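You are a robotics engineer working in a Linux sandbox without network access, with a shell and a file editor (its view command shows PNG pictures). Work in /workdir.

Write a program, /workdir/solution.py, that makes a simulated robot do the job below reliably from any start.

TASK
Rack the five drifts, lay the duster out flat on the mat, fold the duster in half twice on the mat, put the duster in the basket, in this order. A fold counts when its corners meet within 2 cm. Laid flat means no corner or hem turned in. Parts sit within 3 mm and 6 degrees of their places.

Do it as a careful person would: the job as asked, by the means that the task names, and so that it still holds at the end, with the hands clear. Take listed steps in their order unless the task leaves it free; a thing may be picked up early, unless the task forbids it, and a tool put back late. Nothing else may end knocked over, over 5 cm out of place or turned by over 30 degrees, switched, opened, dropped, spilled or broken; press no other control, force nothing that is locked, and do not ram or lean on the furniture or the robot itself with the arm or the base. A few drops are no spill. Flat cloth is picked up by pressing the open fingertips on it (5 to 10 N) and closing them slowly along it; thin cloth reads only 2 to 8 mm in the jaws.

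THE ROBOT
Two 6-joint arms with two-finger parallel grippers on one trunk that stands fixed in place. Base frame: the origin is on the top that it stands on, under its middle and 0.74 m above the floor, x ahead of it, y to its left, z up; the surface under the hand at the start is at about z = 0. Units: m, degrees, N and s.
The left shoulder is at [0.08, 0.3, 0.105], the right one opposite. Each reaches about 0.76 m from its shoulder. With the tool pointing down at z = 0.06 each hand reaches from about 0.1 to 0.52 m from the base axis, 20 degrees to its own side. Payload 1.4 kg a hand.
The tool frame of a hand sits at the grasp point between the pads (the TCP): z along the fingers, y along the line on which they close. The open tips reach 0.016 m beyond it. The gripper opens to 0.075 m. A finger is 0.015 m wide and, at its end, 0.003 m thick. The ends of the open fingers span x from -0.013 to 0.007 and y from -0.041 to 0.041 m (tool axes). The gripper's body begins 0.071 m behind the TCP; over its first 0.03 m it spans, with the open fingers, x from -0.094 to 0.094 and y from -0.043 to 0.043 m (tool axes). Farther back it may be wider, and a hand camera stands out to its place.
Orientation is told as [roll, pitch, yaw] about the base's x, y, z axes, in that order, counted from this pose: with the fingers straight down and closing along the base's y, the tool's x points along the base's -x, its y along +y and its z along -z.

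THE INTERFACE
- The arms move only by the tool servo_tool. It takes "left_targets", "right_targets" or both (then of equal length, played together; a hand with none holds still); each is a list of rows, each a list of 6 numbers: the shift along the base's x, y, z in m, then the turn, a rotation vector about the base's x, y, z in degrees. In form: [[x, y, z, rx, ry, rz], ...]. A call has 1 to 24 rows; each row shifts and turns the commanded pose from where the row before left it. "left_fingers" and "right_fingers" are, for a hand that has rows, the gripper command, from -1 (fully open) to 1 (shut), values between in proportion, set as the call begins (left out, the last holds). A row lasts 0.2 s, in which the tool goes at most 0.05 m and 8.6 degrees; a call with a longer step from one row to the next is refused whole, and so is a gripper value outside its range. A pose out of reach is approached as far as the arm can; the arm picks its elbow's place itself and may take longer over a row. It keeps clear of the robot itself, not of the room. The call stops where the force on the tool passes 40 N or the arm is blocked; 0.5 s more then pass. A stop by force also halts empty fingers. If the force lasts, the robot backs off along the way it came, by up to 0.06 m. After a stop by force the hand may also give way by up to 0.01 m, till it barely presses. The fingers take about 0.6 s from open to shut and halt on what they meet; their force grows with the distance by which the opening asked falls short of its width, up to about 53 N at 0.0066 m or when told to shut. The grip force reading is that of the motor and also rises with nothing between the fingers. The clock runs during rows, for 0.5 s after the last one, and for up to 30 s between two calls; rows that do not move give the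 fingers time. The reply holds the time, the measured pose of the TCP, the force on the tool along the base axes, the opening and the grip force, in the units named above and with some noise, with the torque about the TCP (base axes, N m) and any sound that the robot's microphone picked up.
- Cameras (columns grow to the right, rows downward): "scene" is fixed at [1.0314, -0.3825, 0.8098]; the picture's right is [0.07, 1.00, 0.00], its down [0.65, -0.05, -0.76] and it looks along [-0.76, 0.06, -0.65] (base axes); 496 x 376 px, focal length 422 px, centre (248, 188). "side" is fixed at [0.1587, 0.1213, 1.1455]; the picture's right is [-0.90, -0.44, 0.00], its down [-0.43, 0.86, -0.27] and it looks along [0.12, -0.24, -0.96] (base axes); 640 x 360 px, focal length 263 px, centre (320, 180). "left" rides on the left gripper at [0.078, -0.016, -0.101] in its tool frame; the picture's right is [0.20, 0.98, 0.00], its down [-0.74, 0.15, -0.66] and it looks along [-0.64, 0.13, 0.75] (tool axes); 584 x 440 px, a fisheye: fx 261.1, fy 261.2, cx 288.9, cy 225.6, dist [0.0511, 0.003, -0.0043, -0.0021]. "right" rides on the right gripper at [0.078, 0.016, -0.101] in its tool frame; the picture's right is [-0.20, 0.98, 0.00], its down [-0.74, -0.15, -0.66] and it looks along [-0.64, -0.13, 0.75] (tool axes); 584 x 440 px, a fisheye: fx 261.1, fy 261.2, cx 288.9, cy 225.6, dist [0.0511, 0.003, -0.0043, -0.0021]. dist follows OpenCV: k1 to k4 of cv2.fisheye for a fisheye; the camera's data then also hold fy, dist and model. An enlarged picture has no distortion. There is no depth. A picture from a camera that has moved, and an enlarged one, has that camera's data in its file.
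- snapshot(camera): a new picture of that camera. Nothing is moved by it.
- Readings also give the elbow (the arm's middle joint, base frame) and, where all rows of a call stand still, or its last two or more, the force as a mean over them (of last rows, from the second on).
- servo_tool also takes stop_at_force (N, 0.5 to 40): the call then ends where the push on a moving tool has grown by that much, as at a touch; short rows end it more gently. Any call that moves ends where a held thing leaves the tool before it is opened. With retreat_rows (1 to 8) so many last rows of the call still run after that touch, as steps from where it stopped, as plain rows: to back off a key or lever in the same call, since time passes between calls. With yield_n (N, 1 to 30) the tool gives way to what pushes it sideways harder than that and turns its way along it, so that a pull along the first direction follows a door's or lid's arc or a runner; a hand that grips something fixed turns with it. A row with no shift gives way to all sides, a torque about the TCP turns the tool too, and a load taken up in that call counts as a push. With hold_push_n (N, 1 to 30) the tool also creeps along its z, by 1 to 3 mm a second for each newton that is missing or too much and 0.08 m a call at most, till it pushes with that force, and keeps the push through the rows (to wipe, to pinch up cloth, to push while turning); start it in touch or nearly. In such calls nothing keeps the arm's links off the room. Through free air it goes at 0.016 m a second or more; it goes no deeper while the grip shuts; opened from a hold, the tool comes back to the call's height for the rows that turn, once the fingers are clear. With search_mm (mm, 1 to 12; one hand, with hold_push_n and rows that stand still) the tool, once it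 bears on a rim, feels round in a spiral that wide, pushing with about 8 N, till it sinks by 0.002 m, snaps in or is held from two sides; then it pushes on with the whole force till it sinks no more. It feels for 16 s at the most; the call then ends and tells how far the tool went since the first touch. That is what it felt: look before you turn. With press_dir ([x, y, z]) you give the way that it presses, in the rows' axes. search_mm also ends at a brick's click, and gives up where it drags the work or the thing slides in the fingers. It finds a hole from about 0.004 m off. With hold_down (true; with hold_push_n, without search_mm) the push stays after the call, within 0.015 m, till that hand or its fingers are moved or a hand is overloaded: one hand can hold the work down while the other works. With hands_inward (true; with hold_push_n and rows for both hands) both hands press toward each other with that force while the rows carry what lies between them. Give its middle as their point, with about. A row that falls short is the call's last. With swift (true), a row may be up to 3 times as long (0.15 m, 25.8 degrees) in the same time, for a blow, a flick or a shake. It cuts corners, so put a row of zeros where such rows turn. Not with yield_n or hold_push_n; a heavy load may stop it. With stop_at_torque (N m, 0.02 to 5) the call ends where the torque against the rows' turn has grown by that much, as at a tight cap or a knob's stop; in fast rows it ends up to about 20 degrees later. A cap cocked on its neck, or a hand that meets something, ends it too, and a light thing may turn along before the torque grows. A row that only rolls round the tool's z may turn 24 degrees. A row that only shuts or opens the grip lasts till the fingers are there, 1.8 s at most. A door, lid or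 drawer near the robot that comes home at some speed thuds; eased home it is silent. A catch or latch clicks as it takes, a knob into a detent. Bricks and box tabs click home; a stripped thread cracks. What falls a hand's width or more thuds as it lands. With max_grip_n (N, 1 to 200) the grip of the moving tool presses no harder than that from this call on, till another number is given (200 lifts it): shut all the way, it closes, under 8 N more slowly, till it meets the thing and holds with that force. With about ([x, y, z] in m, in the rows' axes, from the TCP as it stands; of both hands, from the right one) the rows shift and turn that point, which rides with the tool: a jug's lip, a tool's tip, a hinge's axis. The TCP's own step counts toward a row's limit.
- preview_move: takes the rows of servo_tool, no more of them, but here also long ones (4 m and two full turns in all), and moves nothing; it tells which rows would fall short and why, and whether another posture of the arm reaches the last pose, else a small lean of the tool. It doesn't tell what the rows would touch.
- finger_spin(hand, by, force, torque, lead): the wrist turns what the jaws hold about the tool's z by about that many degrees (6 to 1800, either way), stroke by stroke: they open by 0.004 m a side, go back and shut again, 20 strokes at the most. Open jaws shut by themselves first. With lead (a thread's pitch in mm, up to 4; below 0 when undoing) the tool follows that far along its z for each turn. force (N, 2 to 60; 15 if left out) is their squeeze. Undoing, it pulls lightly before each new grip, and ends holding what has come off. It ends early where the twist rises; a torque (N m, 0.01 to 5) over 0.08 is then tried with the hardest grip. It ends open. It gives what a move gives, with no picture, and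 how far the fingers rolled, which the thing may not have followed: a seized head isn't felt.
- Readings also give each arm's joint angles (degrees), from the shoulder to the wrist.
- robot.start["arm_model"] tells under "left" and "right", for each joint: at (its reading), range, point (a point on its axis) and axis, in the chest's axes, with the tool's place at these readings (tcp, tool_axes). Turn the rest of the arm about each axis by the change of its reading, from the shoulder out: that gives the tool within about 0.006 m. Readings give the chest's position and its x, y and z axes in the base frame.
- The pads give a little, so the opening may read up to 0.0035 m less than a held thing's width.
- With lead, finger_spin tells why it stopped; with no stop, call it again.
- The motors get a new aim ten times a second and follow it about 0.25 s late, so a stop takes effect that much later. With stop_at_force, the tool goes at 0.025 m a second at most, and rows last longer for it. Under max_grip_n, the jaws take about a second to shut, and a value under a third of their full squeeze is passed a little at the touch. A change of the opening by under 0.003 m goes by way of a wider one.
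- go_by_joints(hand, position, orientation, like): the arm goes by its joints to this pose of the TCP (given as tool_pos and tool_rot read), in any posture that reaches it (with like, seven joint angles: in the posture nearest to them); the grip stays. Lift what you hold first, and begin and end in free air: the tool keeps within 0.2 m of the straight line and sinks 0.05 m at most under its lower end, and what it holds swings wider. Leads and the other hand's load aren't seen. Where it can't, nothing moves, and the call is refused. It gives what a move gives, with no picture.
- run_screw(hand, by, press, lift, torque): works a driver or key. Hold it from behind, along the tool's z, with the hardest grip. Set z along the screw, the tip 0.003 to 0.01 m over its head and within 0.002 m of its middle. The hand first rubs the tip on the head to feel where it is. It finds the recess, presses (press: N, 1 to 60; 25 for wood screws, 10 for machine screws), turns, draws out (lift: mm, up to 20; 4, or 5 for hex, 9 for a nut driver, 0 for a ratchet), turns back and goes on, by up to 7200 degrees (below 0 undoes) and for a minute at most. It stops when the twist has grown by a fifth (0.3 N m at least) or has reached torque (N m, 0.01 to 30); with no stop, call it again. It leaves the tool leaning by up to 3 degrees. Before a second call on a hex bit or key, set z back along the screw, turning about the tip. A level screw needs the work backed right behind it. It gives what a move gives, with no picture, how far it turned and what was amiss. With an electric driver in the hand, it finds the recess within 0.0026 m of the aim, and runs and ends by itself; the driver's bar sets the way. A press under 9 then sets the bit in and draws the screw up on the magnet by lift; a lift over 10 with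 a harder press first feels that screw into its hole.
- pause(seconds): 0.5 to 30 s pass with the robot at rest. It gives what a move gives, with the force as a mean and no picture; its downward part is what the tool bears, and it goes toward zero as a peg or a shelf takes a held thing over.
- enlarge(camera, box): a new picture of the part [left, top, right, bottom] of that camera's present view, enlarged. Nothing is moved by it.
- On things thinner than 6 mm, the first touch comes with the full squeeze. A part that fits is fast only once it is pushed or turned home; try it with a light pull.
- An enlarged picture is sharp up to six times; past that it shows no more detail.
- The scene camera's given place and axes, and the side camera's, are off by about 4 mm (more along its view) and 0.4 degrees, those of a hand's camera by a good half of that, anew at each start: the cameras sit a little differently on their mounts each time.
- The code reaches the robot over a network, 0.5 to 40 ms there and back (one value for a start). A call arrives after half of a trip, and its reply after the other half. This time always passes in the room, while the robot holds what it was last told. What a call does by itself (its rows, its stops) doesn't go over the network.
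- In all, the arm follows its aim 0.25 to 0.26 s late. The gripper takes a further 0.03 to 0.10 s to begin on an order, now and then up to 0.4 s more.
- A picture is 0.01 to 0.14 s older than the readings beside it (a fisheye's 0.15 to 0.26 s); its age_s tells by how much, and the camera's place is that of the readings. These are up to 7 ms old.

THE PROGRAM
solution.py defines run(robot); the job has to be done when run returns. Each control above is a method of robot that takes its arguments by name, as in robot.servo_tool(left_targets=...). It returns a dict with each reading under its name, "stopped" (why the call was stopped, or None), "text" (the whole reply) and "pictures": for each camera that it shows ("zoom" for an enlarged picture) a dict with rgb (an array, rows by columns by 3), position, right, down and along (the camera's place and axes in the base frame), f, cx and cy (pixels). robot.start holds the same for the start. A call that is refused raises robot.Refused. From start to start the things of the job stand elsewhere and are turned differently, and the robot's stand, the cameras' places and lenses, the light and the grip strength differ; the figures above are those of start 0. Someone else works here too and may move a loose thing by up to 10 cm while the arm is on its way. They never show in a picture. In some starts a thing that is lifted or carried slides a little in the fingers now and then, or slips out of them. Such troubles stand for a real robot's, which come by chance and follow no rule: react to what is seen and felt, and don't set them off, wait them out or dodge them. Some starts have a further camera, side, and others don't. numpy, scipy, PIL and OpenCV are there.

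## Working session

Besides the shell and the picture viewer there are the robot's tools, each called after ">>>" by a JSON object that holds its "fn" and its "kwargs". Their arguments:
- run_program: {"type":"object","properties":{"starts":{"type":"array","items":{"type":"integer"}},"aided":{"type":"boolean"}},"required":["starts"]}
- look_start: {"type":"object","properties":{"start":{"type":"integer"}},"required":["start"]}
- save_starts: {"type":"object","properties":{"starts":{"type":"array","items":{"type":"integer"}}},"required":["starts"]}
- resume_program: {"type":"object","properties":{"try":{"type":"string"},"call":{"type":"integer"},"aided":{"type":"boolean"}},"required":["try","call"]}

Start 0 reads:
time_s: 0.0
left_tool_pos: [0.3985, 0.2927, 0.1164]
left_tool_rot: [-0.9, 0.0, 0.5]
left_wrist_force: [-0.5, 0.7, 0.5]
left_torque: [0.03, -0.01, -0.04]
left_grip_width: 0.075
left_grasp_force: 0.1
left_joint angles: [0.7, 24.7, 0.0, 76.3, 78.9, 89.1, 1.2]
left_elbow: [0.19, 0.2979, 0.3449]
right_tool_pos: [0.0838, -0.6406, 0.1176]
right_tool_rot: [1.7, 0.6, -1.4]
right_wrist_force: [-0.4, -0.2, 0.0]
right_torque: [0.02, -0.03, 0.03]
right_grip_width: 0.075
right_grasp_force: 0.1
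right_joint angles: [-78.7, 18.5, 0.0, 84.9, 78.5, 90.2, -77.2]
right_elbow: [0.0801, -0.4022, 0.355]
chest position: [-0.0001, 0.0002, 0.105]
chest axes: [[1.0, 0.0, 0.0], [0.0, 1.0, 0.0], [0.0, 0.0, 1.0]]
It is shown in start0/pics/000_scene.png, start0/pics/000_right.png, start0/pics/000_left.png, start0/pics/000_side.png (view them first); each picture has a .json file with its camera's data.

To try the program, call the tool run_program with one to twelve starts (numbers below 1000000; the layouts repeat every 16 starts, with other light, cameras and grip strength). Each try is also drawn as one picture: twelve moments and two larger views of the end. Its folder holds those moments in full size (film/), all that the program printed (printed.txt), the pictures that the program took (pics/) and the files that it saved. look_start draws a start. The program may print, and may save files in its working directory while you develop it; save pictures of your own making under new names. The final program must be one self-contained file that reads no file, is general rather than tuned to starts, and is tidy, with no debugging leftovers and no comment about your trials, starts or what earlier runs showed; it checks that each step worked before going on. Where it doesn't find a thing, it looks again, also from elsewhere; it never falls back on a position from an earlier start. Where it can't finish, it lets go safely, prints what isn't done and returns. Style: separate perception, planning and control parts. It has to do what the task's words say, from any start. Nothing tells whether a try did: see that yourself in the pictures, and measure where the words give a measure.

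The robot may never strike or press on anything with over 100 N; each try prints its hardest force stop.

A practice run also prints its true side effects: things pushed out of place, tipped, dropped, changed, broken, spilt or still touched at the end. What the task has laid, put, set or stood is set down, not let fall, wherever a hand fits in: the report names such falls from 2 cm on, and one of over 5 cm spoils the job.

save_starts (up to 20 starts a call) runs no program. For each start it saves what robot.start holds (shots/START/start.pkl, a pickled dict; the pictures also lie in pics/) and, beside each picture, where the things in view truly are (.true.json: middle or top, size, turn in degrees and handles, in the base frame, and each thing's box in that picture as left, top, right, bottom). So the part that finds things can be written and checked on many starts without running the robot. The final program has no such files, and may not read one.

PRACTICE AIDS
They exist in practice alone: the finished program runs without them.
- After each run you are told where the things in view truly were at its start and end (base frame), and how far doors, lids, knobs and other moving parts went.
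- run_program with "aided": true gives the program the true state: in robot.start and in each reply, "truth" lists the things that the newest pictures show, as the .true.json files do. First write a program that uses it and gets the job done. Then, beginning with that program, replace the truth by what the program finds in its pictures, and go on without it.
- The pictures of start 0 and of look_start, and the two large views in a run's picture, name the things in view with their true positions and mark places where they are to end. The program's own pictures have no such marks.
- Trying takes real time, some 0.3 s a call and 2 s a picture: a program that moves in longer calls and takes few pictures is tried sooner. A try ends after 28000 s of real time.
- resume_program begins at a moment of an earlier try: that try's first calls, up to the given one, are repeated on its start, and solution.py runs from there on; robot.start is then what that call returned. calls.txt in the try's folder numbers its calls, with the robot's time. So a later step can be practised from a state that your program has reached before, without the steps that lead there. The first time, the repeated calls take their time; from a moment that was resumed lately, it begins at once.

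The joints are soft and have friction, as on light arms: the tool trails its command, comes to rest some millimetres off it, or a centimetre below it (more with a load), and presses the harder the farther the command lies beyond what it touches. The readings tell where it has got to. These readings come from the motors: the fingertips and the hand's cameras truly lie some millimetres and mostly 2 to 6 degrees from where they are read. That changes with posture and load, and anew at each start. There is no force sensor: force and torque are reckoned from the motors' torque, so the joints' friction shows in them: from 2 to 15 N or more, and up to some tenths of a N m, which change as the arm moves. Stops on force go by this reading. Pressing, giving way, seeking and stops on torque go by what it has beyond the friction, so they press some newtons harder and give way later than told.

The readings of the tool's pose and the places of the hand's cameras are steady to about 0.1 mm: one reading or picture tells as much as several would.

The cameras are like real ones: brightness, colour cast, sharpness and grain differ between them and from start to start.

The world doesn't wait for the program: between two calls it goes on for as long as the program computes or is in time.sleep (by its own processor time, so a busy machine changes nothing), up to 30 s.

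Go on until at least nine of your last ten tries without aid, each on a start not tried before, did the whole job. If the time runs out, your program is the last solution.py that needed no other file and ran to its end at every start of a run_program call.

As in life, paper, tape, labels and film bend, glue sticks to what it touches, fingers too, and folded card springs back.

```bash
cd /workdir && ls -laR . | head -50 && cat start0/pics/*.json && nproc && free -g && python3 --version
```

```text
.:
total 16
drwxr-xr-x  4 agent agent 4096 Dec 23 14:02 .
drwxr-xr-x 22 root  root  4096 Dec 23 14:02 ..
drwxr-xr-x  2 agent agent 4096 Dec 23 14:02 pics
drwxr-xr-x  3 agent agent 4096 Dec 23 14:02 start0

./pics:
total 8
drwxr-xr-x 2 agent agent 4096 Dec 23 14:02 .
drwxr-xr-x 4 agent agent 4096 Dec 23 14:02 ..

./start0:
total 12
drwxr-xr-x 3 agent agent 4096 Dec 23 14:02 .
drwxr-xr-x 4 agent agent 4096 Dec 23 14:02 ..
drwxr-xr-x 2 agent agent 4096 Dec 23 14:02 pics

./start0/pics:
total 1272
drwxr-xr-x 2 agent agent   4096 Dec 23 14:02 .
drwxr-xr-x 3 agent agent   4096 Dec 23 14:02 ..
-rw-r--r-- 1 agent agent    275 Jan  1  1970 000_left.json
-rw-r--r-- 1 agent agent 330657 Jan  1  1970 000_left.png
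-rw-r--r-- 1 agent agent    275 Jan  1  1970 000_right.json
-rw-r--r-- 1 agent agent 331386 Jan  1  1970 000_right.png
-rw-r--r-- 1 agent agent    196 Jan  1  1970 000_scene.json
-rw-r--r-- 1 agent agent 293092 Jan  1  1970 000_scene.png
-rw-r--r-- 1 agent agent    198 Jan  1  1970 000_side.json
-rw-r--r-- 1 agent agent 317542 Jan  1  1970 000_side.png
{"position": [0.3207, 0.2772, 0.2177], "right": [-0.2108, 0.9774, -0.0152], "down": [0.7379, 0.1693, 0.6533], "along": [0.6412, 0.1265, -0.7569], "f": 261.1, "cx": 288.9, "cy": 225.6, "fy": 261.2, "dist": [0.0511, 0.003, -0.0043, -0.0021], "model": "fisheye", "age_s": 0.233}{"position": [0.007, -0.6254, 0.2194], "right": [0.2285, 0.9732, 0.0265], "down": [0.7415, -0.1916, 0.6431], "along": [0.6308, -0.1273, -0.7654], "f": 261.1, "cx": 288.9, "cy": 225.6, "fy": 261.2, "dist": [0.0511, 0.003, -0.0043, -0.0021], "model": "fisheye", "age_s": 0.257}{"position": [1.0314, -0.3825, 0.8098], "right": [0.073, 0.9973, 0.0], "down": [0.6496, -0.0475, -0.7588], "along": [-0.7568, 0.0554, -0.6513], "f": 422.1, "cx": 248.0, "cy": 188.0, "age_s": 0.09}{"position": [0.1587, 0.1213, 1.1455], "right": [-0.8969, -0.4422, 0.0], "down": [-0.4255, 0.863, -0.2725], "along": [0.1205, -0.2444, -0.9622], "f": 262.9, "cx": 320.0, "cy": 180.0, "age_s": 0.083}2
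               total        used        free      shared  buff/cache   available
Mem:               3           0           3           0           0           3
Swap:              0           0           0
Python 3.13.15
```

View /workdir/start0/pics/000_scene.png

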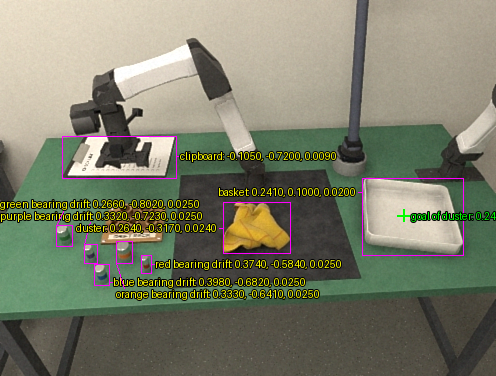

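View /workdir/start0/pics/000_right.png

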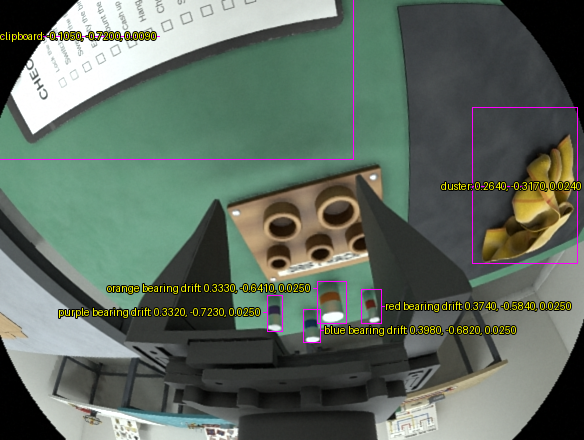

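View /workdir/start0/pics/000_left.png

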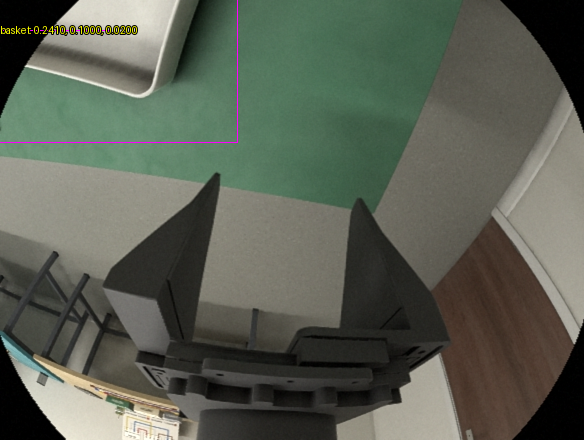

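View /workdir/start0/pics/000_side.png

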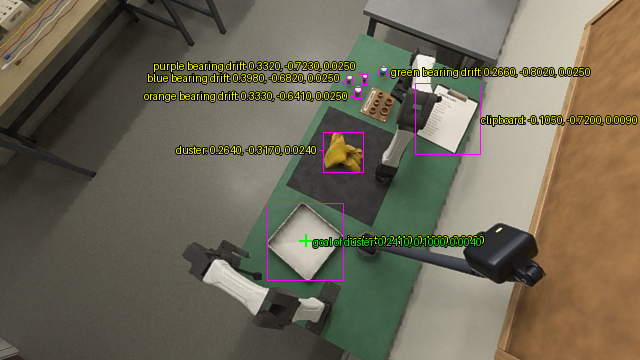

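>>> {"fn": "save_starts", "kwargs": {"starts": [0,1,2,3,4,5,6,7,8,9,10,11,12,13,14,15,16,17,18,19]}}

```text
shots/0: start.pkl, pics/000_scene.true.json, pics/000_right.true.json, pics/000_left.true.json, pics/000_side.true.json
shots/1: start.pkl, pics/000_scene.true.json, pics/000_right.true.json, pics/000_left.true.json, pics/000_side.true.json
shots/2: start.pkl, pics/000_scene.true.json, pics/000_right.true.json, pics/000_left.true.json, pics/000_side.true.json
shots/3: start.pkl, pics/000_scene.true.json, pics/000_right.true.json, pics/000_left.true.json, pics/000_side.true.json
shots/4: start.pkl, pics/000_scene.true.json, pics/000_right.true.json, pics/000_left.true.json, pics/000_side.true.json
shots/5: start.pkl, pics/000_scene.true.json, pics/000_right.true.json, pics/000_left.true.json, pics/000_side.true.json
shots/6: start.pkl, pics/000_scene.true.json, pics/000_right.true.json, pics/000_left.true.json, pics/000_side.true.json
shots/7: start.pkl, pics/000_scene.true.json, pics/000_right.true.json, pics/000_left.true.json, pics/000_side.true.json
shots/8: start.pkl, pics/000_scene.true.json, pics/000_right.true.json, pics/000_left.true.json, pics/000_side.true.json
shots/9: start.pkl, pics/000_scene.true.json, pics/000_right.true.json, pics/000_left.true.json, pics/000_side.true.json
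shots/10: start.pkl, pics/000_scene.true.json, pics/000_right.true.json, pics/000_left.true.json, pics/000_side.true.json
shots/11: start.pkl, pics/000_scene.true.json, pics/000_right.true.json, pics/000_left.true.json, pics/000_side.true.json
shots/12: start.pkl, pics/000_scene.true.json, pics/000_right.true.json, pics/000_left.true.json, pics/000_side.true.json
shots/13: start.pkl, pics/000_scene.true.json, pics/000_right.true.json, pics/000_left.true.json, pics/000_side.true.json
shots/14: start.pkl, pics/000_scene.true.json, pics/000_right.true.json, pics/000_left.true.json, pics/000_side.true.json
shots/15: start.pkl, pics/000_scene.true.json, pics/000_right.true.json, pics/000_left.true.json, pics/000_side.true.json
shots/16: start.pkl, pics/000_scene.true.json, pics/000_right.true.json, pics/000_left.true.json, pics/000_side.true.json
shots/17: start.pkl, pics/000_scene.true.json, pics/000_right.true.json, pics/000_left.true.json, pics/000_side.true.json
shots/18: start.pkl, pics/000_scene.true.json, pics/000_right.true.json, pics/000_left.true.json, pics/000_side.true.json
shots/19: start.pkl, pics/000_scene.true.json, pics/000_right.true.json, pics/000_left.true.json, pics/000_side.true.json
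```

```bash
cd /workdir && ls shots/0 shots/0/pics && cat shots/0/pics/000_scene.true.json && echo && python3 -c "
import pickle
d=pickle.load(open('shots/0/start.pkl','rb'))
for k,v in d.items():
    if k=='pictures':
        for c,p in v.items(): print(c,{a:(b if a!='rgb' else b.shape) for a,b in p.items()})
    else: print(k,repr(v))
"; pip list 2>/dev/null
```

```text
shots/0:
pics
start.pkl

shots/0/pics:
000_left.json
000_left.png
000_left.true.json
000_right.json
000_right.png
000_right.true.json
000_scene.json
000_scene.png
000_scene.true.json
000_side.json
000_side.png
000_side.true.json
{"time_s": 0.0, "things": [{"name": "red bearing drift", "centre": [0.374, -0.584, 0.025], "size": [0.016, 0.016, 0.05], "yaw": 97.0, "tilt": 0, "foot_top_z": [0.0, 0.05], "box": [141, 255, 151, 273]}, {"name": "purple bearing drift", "centre": [0.332, -0.723, 0.025], "size": [0.019, 0.019, 0.05], "yaw": -88.0, "tilt": 0, "foot_top_z": [0.0, 0.05], "box": [84, 244, 97, 263]}, {"name": "blue bearing drift", "centre": [0.398, -0.682, 0.025], "size": [0.022, 0.022, 0.05], "yaw": 71.0, "tilt": 0, "foot_top_z": [0.0, 0.05], "box": [94, 264, 109, 285]}, {"name": "green bearing drift", "centre": [0.266, -0.802, 0.025], "size": [0.026, 0.026, 0.05], "yaw": 97.0, "tilt": 0, "foot_top_z": [0.0, 0.05], "box": [56, 225, 72, 246]}, {"name": "orange bearing drift", "centre": [0.333, -0.641, 0.025], "size": [0.03, 0.03, 0.05], "yaw": 67.0, "tilt": 0, "foot_top_z": [0.0, 0.05], "box": [116, 241, 132, 263]}, {"name": "duster", "centre": [0.264, -0.317, 0.024], "corners": [[0.159, -0.279, 0.004], [0.179, -0.357, 0.02], [0.342, -0.399, 0.022], [0.301, -0.227, 0.005]], "top_z": 0.065, "own_corners": [[0.204, -0.342, 0.004], [0.159, -0.279, 0.004], [0.282, -0.331, 0.051], [0.293, -0.395, 0.004]],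 "lies_open": 0.2, "box": [223, 202, 290, 253]}, {"name": "mat", "top": [0.22, -0.3, 0.003], "size": [0.444, 0.414], "yaw": 90.0}, {"name": "cloth basket", "top": [0.241, 0.1, 0.004], "size": [0.224, 0.224], "yaw": 77.0}, {"name": "clipboard", "centre": [-0.105, -0.72, 0.009], "size": [0.228, 0.32, 0.018], "yaw": 176.0, "tilt": 0, "foot_top_z": [0.0, 0.018], "box": [62, 136, 176, 178]}, {"name": "basket", "centre": [0.241, 0.1, 0.02], "size": [0.23, 0.23, 0.04], "yaw": 77.0, "tilt": 0, "foot_top_z": [0.0, 0.04], "box": [362, 178, 463, 255]}]}
stopped None
text 'time_s: 0.0\nleft_tool_pos: [0.3985, 0.2927, 0.1164]\nleft_tool_rot: [-0.9, 0.0, 0.5]\nleft_wrist_force: [-0.5, 0.7, 0.5]\nleft_torque: [0.03, -0.01, -0.04]\nleft_grip_width: 0.075\nleft_grasp_force: 0.1\nleft_joint angles: [0.7, 24.7, 0.0, 76.3, 78.9, 89.1, 1.2]\nleft_elbow: [0.19, 0.2979, 0.3449]\nright_tool_pos: [0.0838, -0.6406, 0.1176]\nright_tool_rot: [1.7, 0.6, -1.4]\nright_wrist_force: [-0.4, -0.2, 0.0]\nright_torque: [0.02, -0.03, 0.03]\nright_grip_width: 0.075\nright_grasp_force: 0.1\nright_joint angles: [-78.7, 18.5, 0.0, 84.9, 78.5, 90.2, -77.2]\nright_elbow: [0.0801, -0.4022, 0.355]\nchest position: [-0.0001, 0.0002, 0.105]\nchest axes: [[1.0, 0.0, 0.0], [0.0, 1.0, 0.0], [0.0, 0.0, 1.0]]'
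time_s 0.0
left_tool_pos [0.3985, 0.2927, 0.1164]
left_tool_rot [-0.9, 0.0, 0.5]
left_wrist_force [-0.5, 0.7, 0.5]
left_torque [0.03, -0.01, -0.04]
left_grip_width 0.075
left_grasp_force 0.1
left_joint angles [0.7, 24.7, 0.0, 76.3, 78.9, 89.1, 1.2]
left_elbow [0.19, 0.2979, 0.3449]
right_tool_pos [0.0838, -0.6406, 0.1176]
right_tool_rot [1.7, 0.6, -1.4]
right_wrist_force [-0.4, -0.2, 0.0]
right_torque [0.02, -0.03, 0.03]
right_grip_width 0.075
right_grasp_force 0.1
right_joint angles [-78.7, 18.5, 0.0, 84.9, 78.5, 90.2, -77.2]
right_elbow [0.0801, -0.4022, 0.355]
chest position [-0.0001, 0.0002, 0.105]
chest axes [[1.0, 0.0, 0.0], [0.0, 1.0, 0.0], [0.0, 0.0, 1.0]]
scene {'position': array([ 1.0314, -0.3825,  0.8098]), 'right': array([0.073 , 0.9973, 0.    ]), 'down': array([ 0.6496, -0.0475, -0.7588]), 'along': array([-0.7568,  0.0554, -0.6513]), 'f': 422.1, 'cx': 248.0, 'cy': 188.0, 'age_s': 0.09, 'rgb': (376, 496, 3)}
right {'position': array([ 0.007 , -0.6254,  0.2194]), 'right': array([0.2285, 0.9732, 0.0265]), 'down': array([ 0.7415, -0.1916,  0.6431]), 'along': array([ 0.6308, -0.1273, -0.7654]), 'f': 261.1, 'cx': 288.9, 'cy': 225.6, 'fy': 261.2, 'dist': array([ 0.0511,  0.003 , -0.0043, -0.0021]), 'model': 'fisheye', 'age_s': 0.257, 'rgb': (440, 584, 3)}
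left {'position': array([0.3207, 0.2772, 0.2177]), 'right': array([-0.2108,  0.9774, -0.0152]), 'down': array([0.7379, 0.1693, 0.6533]), 'along': array([ 0.6412,  0.1265, -0.7569]), 'f': 261.1, 'cx': 288.9, 'cy': 225.6, 'fy': 261.2, 'dist': array([ 0.0511,  0.003 , -0.0043, -0.0021]), 'model': 'fisheye', 'age_s': 0.233, 'rgb': (440, 584, 3)}
side {'position': array([0.1587, 0.1213, 1.1455]), 'right': array([-0.8969, -0.4422,  0.    ]), 'down': array([-0.4255,  0.863 , -0.2725]), 'along': array([ 0.1205, -0.2444, -0.9622]), 'f': 262.9, 'cx': 320.0, 'cy': 180.0, 'age_s': 0.083, 'rgb': (360, 640, 3)}
arm_model {'left': {'at': [0.66, 24.73, 0.0, 76.34, 78.89, 89.11, 1.17], 'range': [[-148.0, 173.0], [-88.0, 118.0], [0.0, 0.0], [2.0, 175.0], [-88.0, 88.0], [2.0, 178.0], [-118.0, 118.0]], 'point': [[0.06, 0.3, -0.0409], [0.08, 0.2997, 0.0], [0.08, 0.2997, 0.0], [0.1904, 0.2985, 0.2398], [0.4424, 0.2955, 0.2517], [0.4819, 0.2951, 0.1777], [0.4424, 0.295, 0.1424]], 'axis': [[0.0, 0.0, -1.0], [0.0116, 0.9999, 0.0], [0.0, 0.0, 0.0], [0.0116, 0.9999, 0.0], [0.0116, 0.9999, 0.0], [0.9999, -0.0116, 0.0007], [-0.0006, 0.0155, 0.9999]], 'slides': [False, False, False, False, False, False, False], 'tcp': [0.3985, 0.2926, 0.0114], 'tool_axes': [[-1.0, -0.0088, -0.0004], [-0.0088, 0.9998, -0.0155], [0.0006, -0.0155, -0.9999]]}, 'right': {'at': [-78.7, 18.47, 0.0, 84.86, 78.45, 90.2, -77.24], 'range': [[-148.0, 173.0], [-88.0, 118.0], [0.0, 0.0], [2.0, 175.0], [-88.0, 88.0], [2.0, 178.0], [-118.0, 118.0]], 'point': [[0.06, -0.3, -0.0409], [0.0639, -0.3196, 0.0], [0.0639, -0.3196, 0.0], [0.0803, -0.4016, 0.2504], [0.1297, -0.649, 0.2523], [0.137, -0.6854, 0.1771], [0.1289, -0.6457, 0.1431]], 'axis': [[0.0, 0.0, 1.0], [0.9806, 0.1959, 0.0], [0.0, 0.0, 0.0], [0.9806, 0.1959, 0.0], [0.9806, 0.1959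, 0.0], [-0.1958, 0.9801, 0.0312], [-0.0095, 0.03, -0.9995]], 'slides': [False, False, False, False, False, False, False], 'tcp': [0.0837, -0.6406, 0.0126], 'tool_axes': [[-0.9996, 0.0253, 0.0103], [0.0256, 0.9992, 0.0297], [-0.0095, 0.03, -0.9995]]}}
```

```bash
cd /workdir && mkdir -p my && python3 -c "
import pickle,numpy as np,cv2
ims=[]
for s in range(16):
    d=pickle.load(open(f'shots/{s}/start.pkl','rb'))
    im=d['pictures']['scene']['rgb'].copy()
    print(s,im.shape,list(d['pictures']),d['pictures']['scene']['position'],d['pictures']['scene']['f'],d['pictures'].get('side',{}).get('position'),d['left_tool_pos'],d['right_tool_pos'],d['chest position'])
    im=cv2.resize(im,(496,376))
    cv2.putText(im,str(s),(5,20),0,0.7,(255,0,0),2)
    ims.append(im)
M=np.vstack([np.hstack(ims[i*4:i*4+4]) for i in range(4)])
cv2.imwrite('my/all_scene.png',M[:,:,::-1])
"
```

```text
0 (376, 496, 3) ['scene', 'right', 'left', 'side'] [ 1.0314 -0.3825  0.8098] 422.1 [0.1587 0.1213 1.1455] [0.3985, 0.2927, 0.1164] [0.0838, -0.6406, 0.1176] [-0.0001, 0.0002, 0.105]
1 (376, 496, 3) ['scene', 'right', 'left', 'side'] [ 1.3885 -0.5701  0.9166] 516.5 [ 0.5573 -0.6651  1.4925] [0.3981, 0.2927, 0.1153] [0.3994, -0.2939, 0.1224] [-0.0, -0.0002, 0.1051]
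2 (376, 496, 3) ['scene', 'right', 'left', 'side'] [ 0.8674 -0.7834  0.7906] 427.6 [ 0.5439 -0.3554  1.1571] [0.4001, 0.2929, 0.1145] [0.1878, -0.6287, 0.1162] [-0.0, -0.0001, 0.1052]
3 (376, 496, 3) ['scene', 'right', 'left', 'side'] [ 0.0968 -1.1919  0.6828] 405.8 [ 0.5445 -0.5445  1.5244] [0.4006, 0.2919, 0.117] [0.3993, -0.2915, 0.1233] [-0.0, 0.0, 0.1049]
4 (376, 496, 3) ['scene', 'right', 'left', 'side'] [ 0.8325 -0.5184  0.9501] 405.8 [ 0.1272 -0.3527  1.1925] [0.3965, 0.2933, 0.1244] [0.0828, -0.6395, 0.1181] [0.0001, 0.0001, 0.1052]
5 (376, 496, 3) ['scene', 'right', 'left', 'side'] [ 0.6321 -0.8203  0.9416] 374.0 [ 0.4168 -0.2256  1.1943] [0.3996, 0.2931, 0.1146] [0.4001, -0.2933, 0.122] [0.0, -0.0002, 0.1052]
6 (376, 496, 3) ['scene', 'right', 'left', 'side'] [0.987  0.2107 0.7838] 345.0 [0.4062 0.2031 1.1422] [0.3978, 0.2928, 0.1153] [0.1862, -0.6264, 0.1166] [0.0001, 0.0001, 0.1047]
7 (376, 496, 3) ['scene', 'right', 'left', 'side'] [ 1.2469 -0.0569  1.0814] 516.5 [0.3829 0.0734 1.1452] [0.3982, 0.2918, 0.1166] [0.1885, -0.631, 0.1166] [0.0001, -0.0002, 0.1051]
8 (376, 496, 3) ['scene', 'right', 'left', 'side'] [ 0.8478 -0.4322  0.9622] 479.2 [ 0.3566 -0.1788  1.2015] [0.3996, 0.2923, 0.1156] [0.1878, -0.6284, 0.117] [0.0001, -0.0, 0.1051]
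9 (376, 496, 3) ['scene', 'right', 'left', 'side'] [ 0.9535 -0.7285  0.6795] 500.5 [ 0.5761 -0.0404  1.1091] [0.3993, 0.2926, 0.125] [0.0838, -0.6399, 0.1234] [0.0001, 0.0001, 0.105]
10 (376, 496, 3) ['scene', 'right', 'left', 'side'] [ 1.0144 -0.1871  0.8075] 400.7 [ 0.3182 -0.287   1.1751] [0.3995, 0.2922, 0.1073] [0.0833, -0.6402, 0.1248] [-0.0001, -0.0001, 0.1051]
11 (376, 496, 3) ['scene', 'right', 'left', 'side'] [ 0.4199 -0.9002  0.9623] 321.4 [0.5982 0.1242 1.4556] [0.3982, 0.2929, 0.1178] [0.0676, -0.5695, 0.1157] [0.0, -0.0, 0.1051]
12 (376, 496, 3) ['scene', 'right', 'left', 'side'] [0.9297 0.1989 0.8424] 341.9 [0.1527 0.0472 1.1861] [0.3997, 0.293, 0.1146] [0.1885, -0.6278, 0.1164] [-0.0002, 0.0002, 0.105]
13 (376, 496, 3) ['scene', 'right', 'left', 'side'] [ 1.1652 -1.0673  0.89  ] 516.5 [ 0.4114 -0.5463  1.5661] [0.3957, 0.2926, 0.1104] [0.3997, -0.2918, 0.1231] [-0.0002, -0.0001, 0.105]
14 (376, 496, 3) ['scene', 'right', 'left', 'side'] [ 0.9245 -0.3391  0.9231] 411.6 [ 0.401  -0.0956  1.2032] [0.3996, 0.2921, 0.1155] [0.1881, -0.629, 0.1166] [0.0001, -0.0, 0.105]
15 (376, 496, 3) ['scene', 'right', 'left', 'side'] [ 0.87   -0.7064  0.7543] 421.5 [ 0.6293 -0.0705  1.1359] [0.3994, 0.2917, 0.1151] [0.1878, -0.6297, 0.1155] [-0.0001, 0.0, 0.105]
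```

View /workdir/my/all_scene.png

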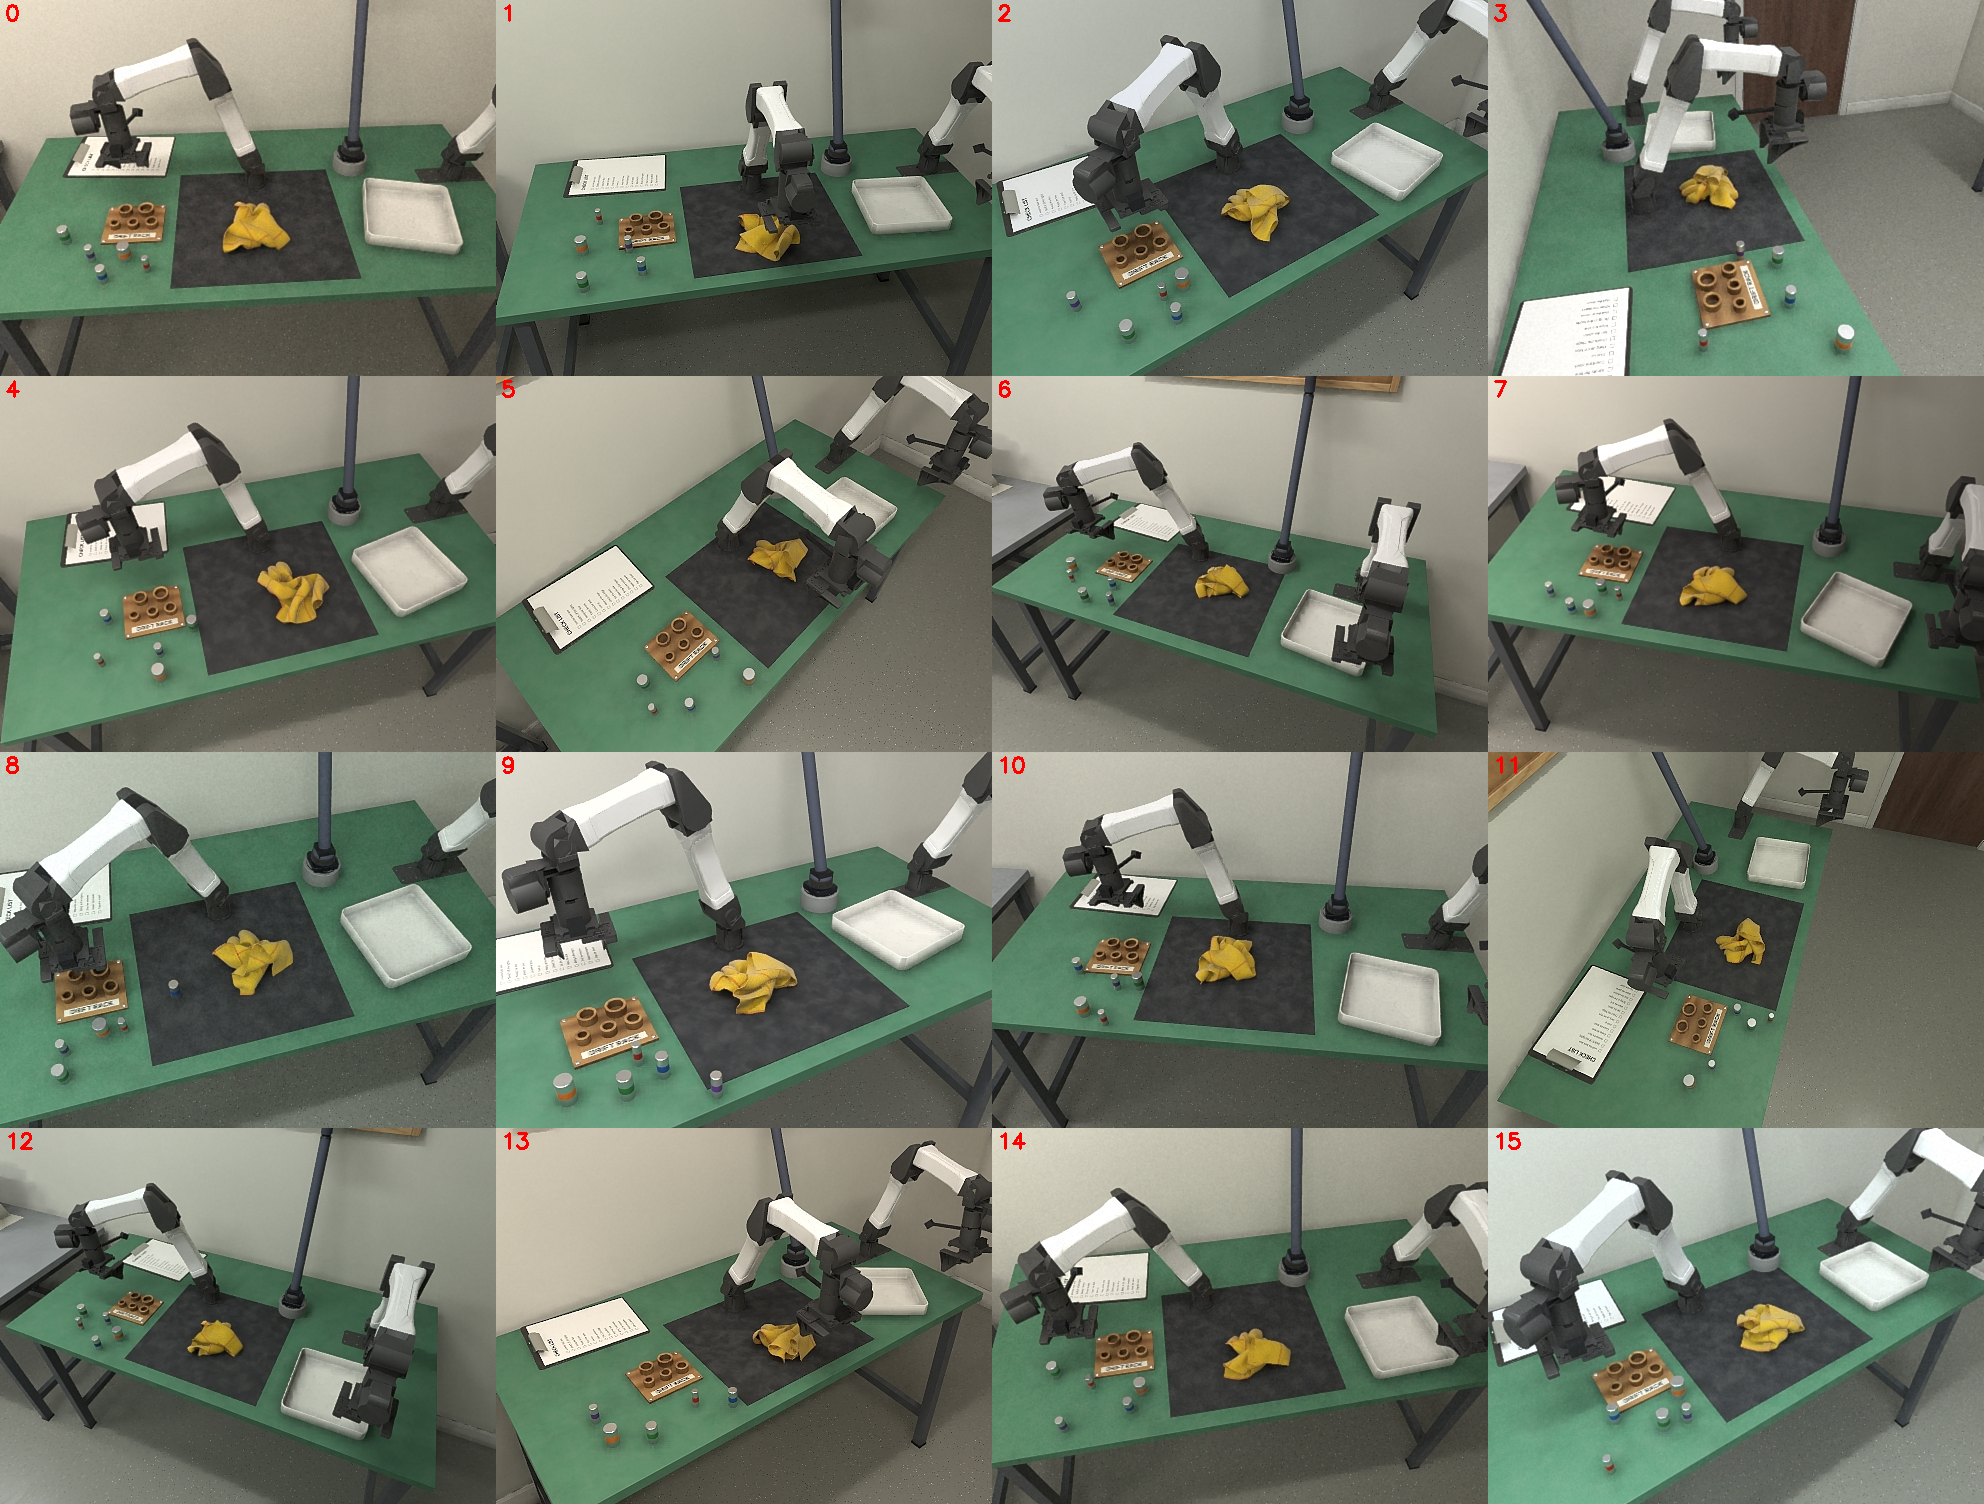

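```bash
cd /workdir && python3 -c "
import json,glob
for s in range(20):
    T={}
    for f in glob.glob(f'shots/{s}/pics/*.true.json'):
        for t in json.load(open(f))['things']: T[t['name']]=t
    print('---',s)
    print('  ', ' | '.join(f\"{n.split()[0]} {t['centre'][:2]} d{t['size'][0]} h{t['size'][2]}\" for n,t in T.items() if 'drift' in n))
    for n,t in T.items():
        if 'drift' in n: continue
        if n=='duster': print('  ',n,t['centre'],t['top_z'],t['lies_open'])
        elif n=='cloth basket': continue
        else: print('  ',n,t.get('centre',t.get('top')),t['size'],t['yaw'],end=';')
    print()
"
```

```text
--- 0
   red [0.374, -0.584] d0.016 h0.05 | purple [0.332, -0.723] d0.019 h0.05 | blue [0.398, -0.682] d0.022 h0.05 | green [0.266, -0.802] d0.026 h0.05 | orange [0.333, -0.641] d0.03 h0.05
   duster [0.264, -0.317, 0.024] 0.065 0.2
   mat [0.22, -0.3, 0.003] [0.444, 0.414] 90.0;   clipboard [-0.105, -0.72, 0.009] [0.228, 0.32, 0.018] 176.0;   basket [0.241, 0.1, 0.02] [0.23, 0.23, 0.04] 77.0;
--- 1
   red [0.152, -0.767] d0.016 h0.05 | purple [0.293, -0.684] d0.019 h0.05 | blue [0.386, -0.652] d0.022 h0.05 | green [0.416, -0.795] d0.026 h0.05 | orange [0.275, -0.807] d0.03 h0.05
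   duster [0.312, -0.309, 0.023] 0.069 0.23
   mat [0.22, -0.3, 0.003] [0.444, 0.414] 90.0;   basket [0.254, 0.107, 0.02] [0.23, 0.23, 0.04] 85.0;
--- 2
   red [0.355, -0.641] d0.016 h0.05 | purple [0.279, -0.804] d0.019 h0.05 | blue [0.417, -0.64] d0.022 h0.05 | green [0.401, -0.736] d0.026 h0.05 | orange [0.352, -0.593] d0.03 h0.05
   duster [0.257, -0.333, 0.027] 0.065 0.2
   mat [0.22, -0.3, 0.003] [0.444, 0.414] 90.0;   basket [0.294, 0.088, 0.02] [0.23, 0.23, 0.04] 102.0;   clipboard [-0.105, -0.72, 0.009] [0.228, 0.32, 0.018] 176.0;
--- 3
   red [0.142, -0.749] d0.016 h0.05 | purple [0.263, -0.545] d0.019 h0.05 | blue [0.328, -0.695] d0.022 h0.05 | green [0.339, -0.584] d0.026 h0.05 | orange [0.39, -0.81] d0.03 h0.05
   duster [0.247, -0.269, 0.029] 0.078 0.19
   mat [0.22, -0.3, 0.003] [0.444, 0.414] 90.0;   basket [0.209, 0.075, 0.02] [0.23, 0.23, 0.04] 82.0;
--- 4
   red [0.337, -0.773] d0.016 h0.05 | purple [0.346, -0.63] d0.019 h0.05 | blue [0.218, -0.753] d0.022 h0.05 | green [0.292, -0.538] d0.026 h0.05 | orange [0.405, -0.636] d0.03 h0.05
   duster [0.253, -0.253, 0.022] 0.066 0.25
   mat [0.22, -0.3, 0.003] [0.444, 0.414] 90.0;   clipboard [-0.105, -0.72, 0.009] [0.228, 0.32, 0.018] 176.0;   basket [0.266, 0.083, 0.02] [0.23, 0.23, 0.04] 102.0;
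--- 5
   red [0.303, -0.796] d0.016 h0.05 | purple [0.31, -0.596] d0.019 h0.05 | blue [0.359, -0.728] d0.022 h0.05 | green [0.236, -0.771] d0.026 h0.05 | orange [0.414, -0.582] d0.03 h0.05
   duster [0.223, -0.235, 0.024] 0.074 0.2
   mat [0.22, -0.3, 0.003] [0.444, 0.414] 90.0;   basket [0.271, 0.073, 0.02] [0.23, 0.23, 0.04] 88.0;
--- 6
   red [0.347, -0.655] d0.016 h0.05 | purple [0.392, -0.455] d0.019 h0.05 | blue [0.327, -0.498] d0.022 h0.05 | green [0.408, -0.546] d0.026 h0.05 | orange [0.295, -0.696] d0.03 h0.05
   duster [0.183, -0.155, 0.027] 0.079 0.19
   mat [0.22, -0.2, 0.003] [0.444, 0.414] 90.0;   basket [0.261, 0.221, 0.02] [0.23, 0.23, 0.04] 83.0;   clipboard [-0.105, -0.62, 0.009] [0.228, 0.32, 0.018] 176.0;
--- 7
   red [0.347, -0.56] d0.016 h0.05 | purple [0.372, -0.752] d0.019 h0.05 | blue [0.418, -0.669] d0.022 h0.05 | green [0.333, -0.615] d0.026 h0.05 | orange [0.417, -0.615] d0.03 h0.05
   duster [0.264, -0.302, 0.027] 0.078 0.19
   mat [0.22, -0.3, 0.003] [0.444, 0.414] 90.0;   basket [0.292, 0.094, 0.02] [0.23, 0.23, 0.04] 69.0;   clipboard [-0.105, -0.72, 0.009] [0.228, 0.32, 0.018] 176.0;
--- 8
   red [0.335, -0.569] d0.016 h0.05 | purple [0.354, -0.695] d0.019 h0.05 | blue [0.277, -0.449] d0.022 h0.05 | green [0.41, -0.701] d0.026 h0.05 | orange [0.33, -0.614] d0.03 h0.05
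   duster [0.234, -0.252, 0.028] 0.086 0.2
   mat [0.22, -0.3, 0.003] [0.444, 0.414] 90.0;   basket [0.259, 0.119, 0.02] [0.23, 0.23, 0.04] 99.0;   clipboard [-0.105, -0.72, 0.009] [0.228, 0.32, 0.018] 176.0;
--- 9
   red [0.321, -0.608] d0.016 h0.05 | purple [0.447, -0.515] d0.019 h0.05 | blue [0.366, -0.578] d0.022 h0.05 | green [0.379, -0.647] d0.026 h0.05 | orange [0.342, -0.735] d0.03 h0.05
   duster [0.233, -0.328, 0.027] 0.07 0.2
   mat [0.22, -0.3, 0.003] [0.444, 0.414] 90.0;   clipboard [-0.105, -0.72, 0.009] [0.228, 0.32, 0.018] 176.0;   basket [0.21, 0.082, 0.02] [0.23, 0.23, 0.04] 98.0;
--- 10
   red [0.448, -0.59] d0.016 h0.05 | purple [0.331, -0.599] d0.019 h0.05 | blue [0.282, -0.725] d0.022 h0.05 | green [0.322, -0.54] d0.026 h0.05 | orange [0.421, -0.654] d0.03 h0.05
   duster [0.21, -0.313, 0.023] 0.06 0.23
   mat [0.22, -0.3, 0.003] [0.444, 0.414] 90.0;   basket [0.304, 0.116, 0.02] [0.23, 0.23, 0.04] 77.0;   clipboard [-0.105, -0.72, 0.009] [0.228, 0.32, 0.018] 176.0;
--- 11
   red [0.42, -0.56] d0.016 h0.05 | purple [0.298, -0.74] d0.019 h0.05 | blue [0.316, -0.566] d0.022 h0.05 | green [0.371, -0.598] d0.026 h0.05 | orange [0.255, -0.798] d0.03 h0.05
   duster [0.265, -0.317, 0.025] 0.071 0.21
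   mat [0.22, -0.3, 0.003] [0.444, 0.414] 90.0;   clipboard [-0.105, -0.72, 0.009] [0.228, 0.32, 0.018] 176.0;   basket [0.289, 0.095, 0.02] [0.23, 0.23, 0.04] 95.0;
--- 12
   red [0.376, -0.644] d0.016 h0.05 | purple [0.321, -0.573] d0.019 h0.05 | blue [0.424, -0.529] d0.022 h0.05 | green [0.321, -0.679] d0.026 h0.05 | orange [0.365, -0.491] d0.03 h0.05
   duster [0.256, -0.183, 0.028] 0.081 0.18
   mat [0.22, -0.2, 0.003] [0.444, 0.414] 90.0;   basket [0.308, 0.207, 0.02] [0.23, 0.23, 0.04] 91.0;   clipboard [-0.105, -0.62, 0.009] [0.228, 0.32, 0.018] 176.0;
--- 13
   red [0.354, -0.624] d0.016 h0.05 | purple [0.26, -0.84] d0.019 h0.05 | blue [0.406, -0.551] d0.022 h0.05 | green [0.391, -0.76] d0.026 h0.05 | orange [0.344, -0.836] d0.03 h0.05
   duster [0.3, -0.301, 0.023] 0.063 0.21
   mat [0.22, -0.3, 0.003] [0.444, 0.414] 90.0;   basket [0.285, 0.118, 0.02] [0.23, 0.23, 0.04] 52.0;
--- 14
   red [0.308, -0.616] d0.016 h0.05 | purple [0.416, -0.674] d0.019 h0.05 | blue [0.393, -0.52] d0.022 h0.05 | green [0.255, -0.71] d0.026 h0.05 | orange [0.345, -0.49] d0.03 h0.05
   duster [0.292, -0.185, 0.027] 0.083 0.19
   mat [0.22, -0.2, 0.003] [0.444, 0.414] 90.0;   basket [0.302, 0.218, 0.02] [0.23, 0.23, 0.04] 92.0;   clipboard [-0.105, -0.62, 0.009] [0.228, 0.32, 0.018] 176.0;
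--- 15
   red [0.397, -0.666] d0.016 h0.05 | purple [0.378, -0.489] d0.019 h0.05 | blue [0.294, -0.614] d0.022 h0.05 | green [0.365, -0.537] d0.026 h0.05 | orange [0.309, -0.472] d0.03 h0.05
   duster [0.257, -0.18, 0.025] 0.07 0.2
   mat [0.22, -0.2, 0.003] [0.444, 0.414] 90.0;   basket [0.25, 0.217, 0.02] [0.23, 0.23, 0.04] 89.0;   clipboard [-0.105, -0.62, 0.009] [0.228, 0.32, 0.018] 176.0;
--- 16
   red [0.374, -0.584] d0.016 h0.05 | purple [0.332, -0.723] d0.019 h0.05 | blue [0.398, -0.682] d0.022 h0.05 | green [0.266, -0.802] d0.026 h0.05 | orange [0.333, -0.641] d0.03 h0.05
   duster [0.264, -0.317, 0.024] 0.065 0.2
   mat [0.22, -0.3, 0.003] [0.444, 0.414] 90.0;   clipboard [-0.105, -0.72, 0.009] [0.228, 0.32, 0.018] 176.0;   basket [0.241, 0.1, 0.02] [0.23, 0.23, 0.04] 77.0;
--- 17
   red [0.152, -0.767] d0.016 h0.05 | purple [0.293, -0.684] d0.019 h0.05 | blue [0.386, -0.652] d0.022 h0.05 | green [0.416, -0.795] d0.026 h0.05 | orange [0.275, -0.807] d0.03 h0.05
   duster [0.312, -0.309, 0.023] 0.069 0.23
   mat [0.22, -0.3, 0.003] [0.444, 0.414] 90.0;   basket [0.254, 0.107, 0.02] [0.23, 0.23, 0.04] 85.0;
--- 18
   red [0.355, -0.641] d0.016 h0.05 | purple [0.279, -0.804] d0.019 h0.05 | blue [0.417, -0.64] d0.022 h0.05 | green [0.401, -0.736] d0.026 h0.05 | orange [0.352, -0.593] d0.03 h0.05
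   duster [0.257, -0.333, 0.027] 0.065 0.2
   mat [0.22, -0.3, 0.003] [0.444, 0.414] 90.0;   basket [0.294, 0.088, 0.02] [0.23, 0.23, 0.04] 102.0;   clipboard [-0.105, -0.72, 0.009] [0.228, 0.32, 0.018] 176.0;
--- 19
   red [0.142, -0.749] d0.016 h0.05 | purple [0.263, -0.545] d0.019 h0.05 | blue [0.328, -0.695] d0.022 h0.05 | green [0.339, -0.584] d0.026 h0.05 | orange [0.39, -0.81] d0.03 h0.05
   duster [0.247, -0.269, 0.029] 0.078 0.19
   mat [0.22, -0.3, 0.003] [0.444, 0.414] 90.0;   basket [0.209, 0.075, 0.02] [0.23, 0.23, 0.04] 82.0;
```

```bash
cd /workdir && cat > solution.py <<'EOF'
import numpy as np, time, pickle
from scipy.spatial.transform import Rotation as Rot
def proj(c,p):
    d=np.array(p)-c['position']
    return np.array([c['cx']+c['f']*d@c['right']/(d@c['along']),c['cy']+c['f']*d@c['down']/(d@c['along'])])
def run(robot):
    print([a for a in dir(robot) if not a.startswith('_')])
    s=robot.start
    print(s.keys())
    print(s.get('truth'))
    for cam in ('scene','side'):
        c=s['pictures'][cam]
        for p,r in (((0.26,-0.31,0.02),0.15),((0.22,-0.63,0.01),0.12),((0.34,-0.68,0.02),0.15)):
            u=proj(c,p); h=c['f']*r/np.linalg.norm(np.array(p)-c['position'])
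            t=time.time()
            z=robot.enlarge(camera=cam,box=[int(u[0]-h),int(u[1]-h),int(u[0]+h),int(u[1]+h)])
            print(time.time()-t,z['text'],{k:(v if k!='rgb' else v.shape) for k,v in z['pictures']['zoom'].items()})
    z=robot.enlarge(camera='right',box=[220,150,400,300])
    print(z['text'],{k:(v if k!='rgb' else v.shape) for k,v in z['pictures']['zoom'].items()})
    t=time.time()
    r=robot.servo_tool(right_targets=[[0.02,0,0.01,0,0,0]]*10)
    print(time.time()-t,r['text'],list(r['pictures']),r.keys())
    r=robot.preview_move(left_targets=[[-0.1,-0.5,0,0,0,0]])
    print(r)
    t=time.time()
    r=robot.snapshot(camera='right')
    print(time.time()-t,r['text'],r.get('truth'))
    r=robot.servo_tool(right_targets=[[0.005,0.033,0.0,0,0,0]]*10)
    print(r['text'])
    r=robot.pause(seconds=1)
    print(r['text'])
    r=robot.snapshot(camera='right')
EOF
```

```text
(no output)
```

>>> {"fn": "run_program", "kwargs": {"starts": [0], "aided": true}}

```text
start 0: the program ran to its end; ended at 6 s after 13 calls; force stops 0; side effects: none; picture: runs/002_start0/film.png
truly, at the start (base frame, m): red bearing drift middle [0.374, -0.584, 0.025], turned 97.0 degrees; purple bearing drift middle [0.332, -0.723, 0.025], turned -88.0 degrees; blue bearing drift middle [0.398, -0.682, 0.025], turned 71.0 degrees; green bearing drift middle [0.266, -0.802, 0.025], turned 97.0 degrees; orange bearing drift middle [0.333, -0.641, 0.025], turned 67.0 degrees; duster middle [0.264, -0.317, 0.024], its own corners [[0.204, -0.342, 0.004], [0.159, -0.279, 0.004], [0.282, -0.331, 0.051], [0.293, -0.395, 0.004]], 20% lying open; mat top [0.22, -0.3, 0.003], turned 90.0 degrees; cloth basket top [0.241, 0.1, 0.004], turned 77.0 degrees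; clipboard middle [-0.105, -0.72, 0.009], turned 176.0 degrees; basket middle [0.241, 0.1, 0.02], turned 77.0 degrees
truly, at the end (base frame, m): red bearing drift middle [0.374, -0.584, 0.025], turned 97.0 degrees; purple bearing drift middle [0.332, -0.723, 0.025], turned -88.0 degrees; blue bearing drift middle [0.398, -0.682, 0.025], turned 71.0 degrees; green bearing drift middle [0.266, -0.802, 0.025], turned 97.0 degrees; orange bearing drift middle [0.333, -0.641, 0.025], turned 67.0 degrees; duster middle [0.264, -0.317, 0.024], its own corners [[0.204, -0.342, 0.004], [0.159, -0.279, 0.004], [0.282, -0.331, 0.051], [0.293, -0.395, 0.004]], 20% lying open; mat top [0.22, -0.3, 0.003], turned 90.0 degrees; cloth basket top [0.241, 0.1, 0.004], turned 77.0 degrees; basket middle [0.241, 0.1, 0.02], turned 77.0 degrees
 'size': [0.026, 0.026, 0.05], 'yaw': 97.0, 'tilt': 0, 'foot_top_z': [0.0, 0.05]}, {'name': 'orange bearing drift', 'centre': [0.333, -0.641, 0.025], 'size': [0.03, 0.03, 0.05], 'yaw': 67.0, 'tilt': 0, 'foot_top_z': [0.0, 0.05]}, {'name': 'duster', 'centre': [0.264, -0.317, 0.024], 'corners': [[0.159, -0.279, 0.004], [0.179, -0.357, 0.02], [0.342, -0.399, 0.022], [0.301, -0.227, 0.005]], 'top_z': 0.065, 'own_corners': [[0.204, -0.342, 0.004], [0.159, -0.279, 0.004], [0.282, -0.331, 0.051], [0.293, -0.395, 0.004]], 'lies_open': 0.2}, {'name': 'mat', 'top': [0.22, -0.3, 0.003], 'size': [0.444, 0.414], 'yaw': 90.0}, {'name': 'cloth basket', 'top': [0.241, 0.1, 0.004], 'size': [0.224, 0.224], 'yaw': 77.0}, {'name': 'basket', 'centre': [0.241, 0.1, 0.02], 'size': [0.23, 0.23, 0.04], 'yaw': 77.0, 'tilt': 0, 'foot_top_z': [0.0, 0.04]}, {'name': 'clipboard', 'centre': [-0.105, -0.72, 0.009], 'size': [0.228, 0.32, 0.018], 'yaw': 176.0, 'tilt': 0, 'foot_top_z':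 [0.0, 0.018]}]
time_s: 4.4
left_tool_pos: [0.3986, 0.2924, 0.1164]
left_tool_rot: [-0.9, -0.1, 0.5]
left_wrist_force: [0.4, 0.5, -0.1]
left_torque: [0.0, -0.02, 0.03]
left_grip_width: 0.075
left_grasp_force: 0.0
left_joint angles: [0.7, 24.7, 0.0, 76.3, 78.9, 89.1, 1.2]
left_elbow: [0.19, 0.2979, 0.3449]
right_tool_pos: [0.2101, -0.3156, 0.1532]
right_tool_rot: [0.8, -0.1, 1.4]
right_wrist_force: [2.4, -0.5, 2.0]
right_torque: [-0.07, 0.0, 0.09]
right_grip_width: 0.075
right_grasp_force: 0.1
right_joint angles: [-5.0, -16.5, 0.0, 112.2, 84.4, 89.2, -6.4]
right_elbow: [0.0049, -0.295, 0.3578]
right joints allow a turn about the tool's z of: [90.0, -80.0]
chest position: [-0.0001, 0.0002, 0.105]
chest axes: [[1.0, 0.0, 0.0], [0.0, 1.0, 0.0], [0.0, 0.0, 1.0]]
time_s: 6.0
left_tool_pos: [0.3986, 0.2924, 0.1164]
left_tool_rot: [-0.9, -0.1, 0.5]
left_wrist_force: [-0.1, 0.7, 0.2]
left_mean force: [0.16, -0.01, -0.22]
left_torque: [-0.01, -0.03, 0.0]
left_grip_width: 0.075
left_grasp_force: 0.0
left_joint angles: [0.7, 24.7, 0.0, 76.3, 78.9, 89.1, 1.2]
left_elbow: [0.19, 0.2979, 0.3449]
right_tool_pos: [0.21, -0.3138, 0.1534]
right_tool_rot: [0.8, -0.1, -0.6]
right_wrist_force: [1.8, -0.7, 1.0]
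right_mean force: [2.25, -0.75, 1.28]
right_torque: [-0.03, -0.03, 0.03]
right_grip_width: 0.075
right_grasp_force: 0.1
right_joint angles: [-4.9, -16.6, 0.0, 112.2, 84.4, 89.2, -4.3]
right_elbow: [0.0049, -0.295, 0.3578]
chest position: [-0.0001, 0.0002, 0.105]
chest axes: [[1.0, 0.0, 0.0], [0.0, 1.0, 0.0], [0.0, 0.0, 1.0]]
```

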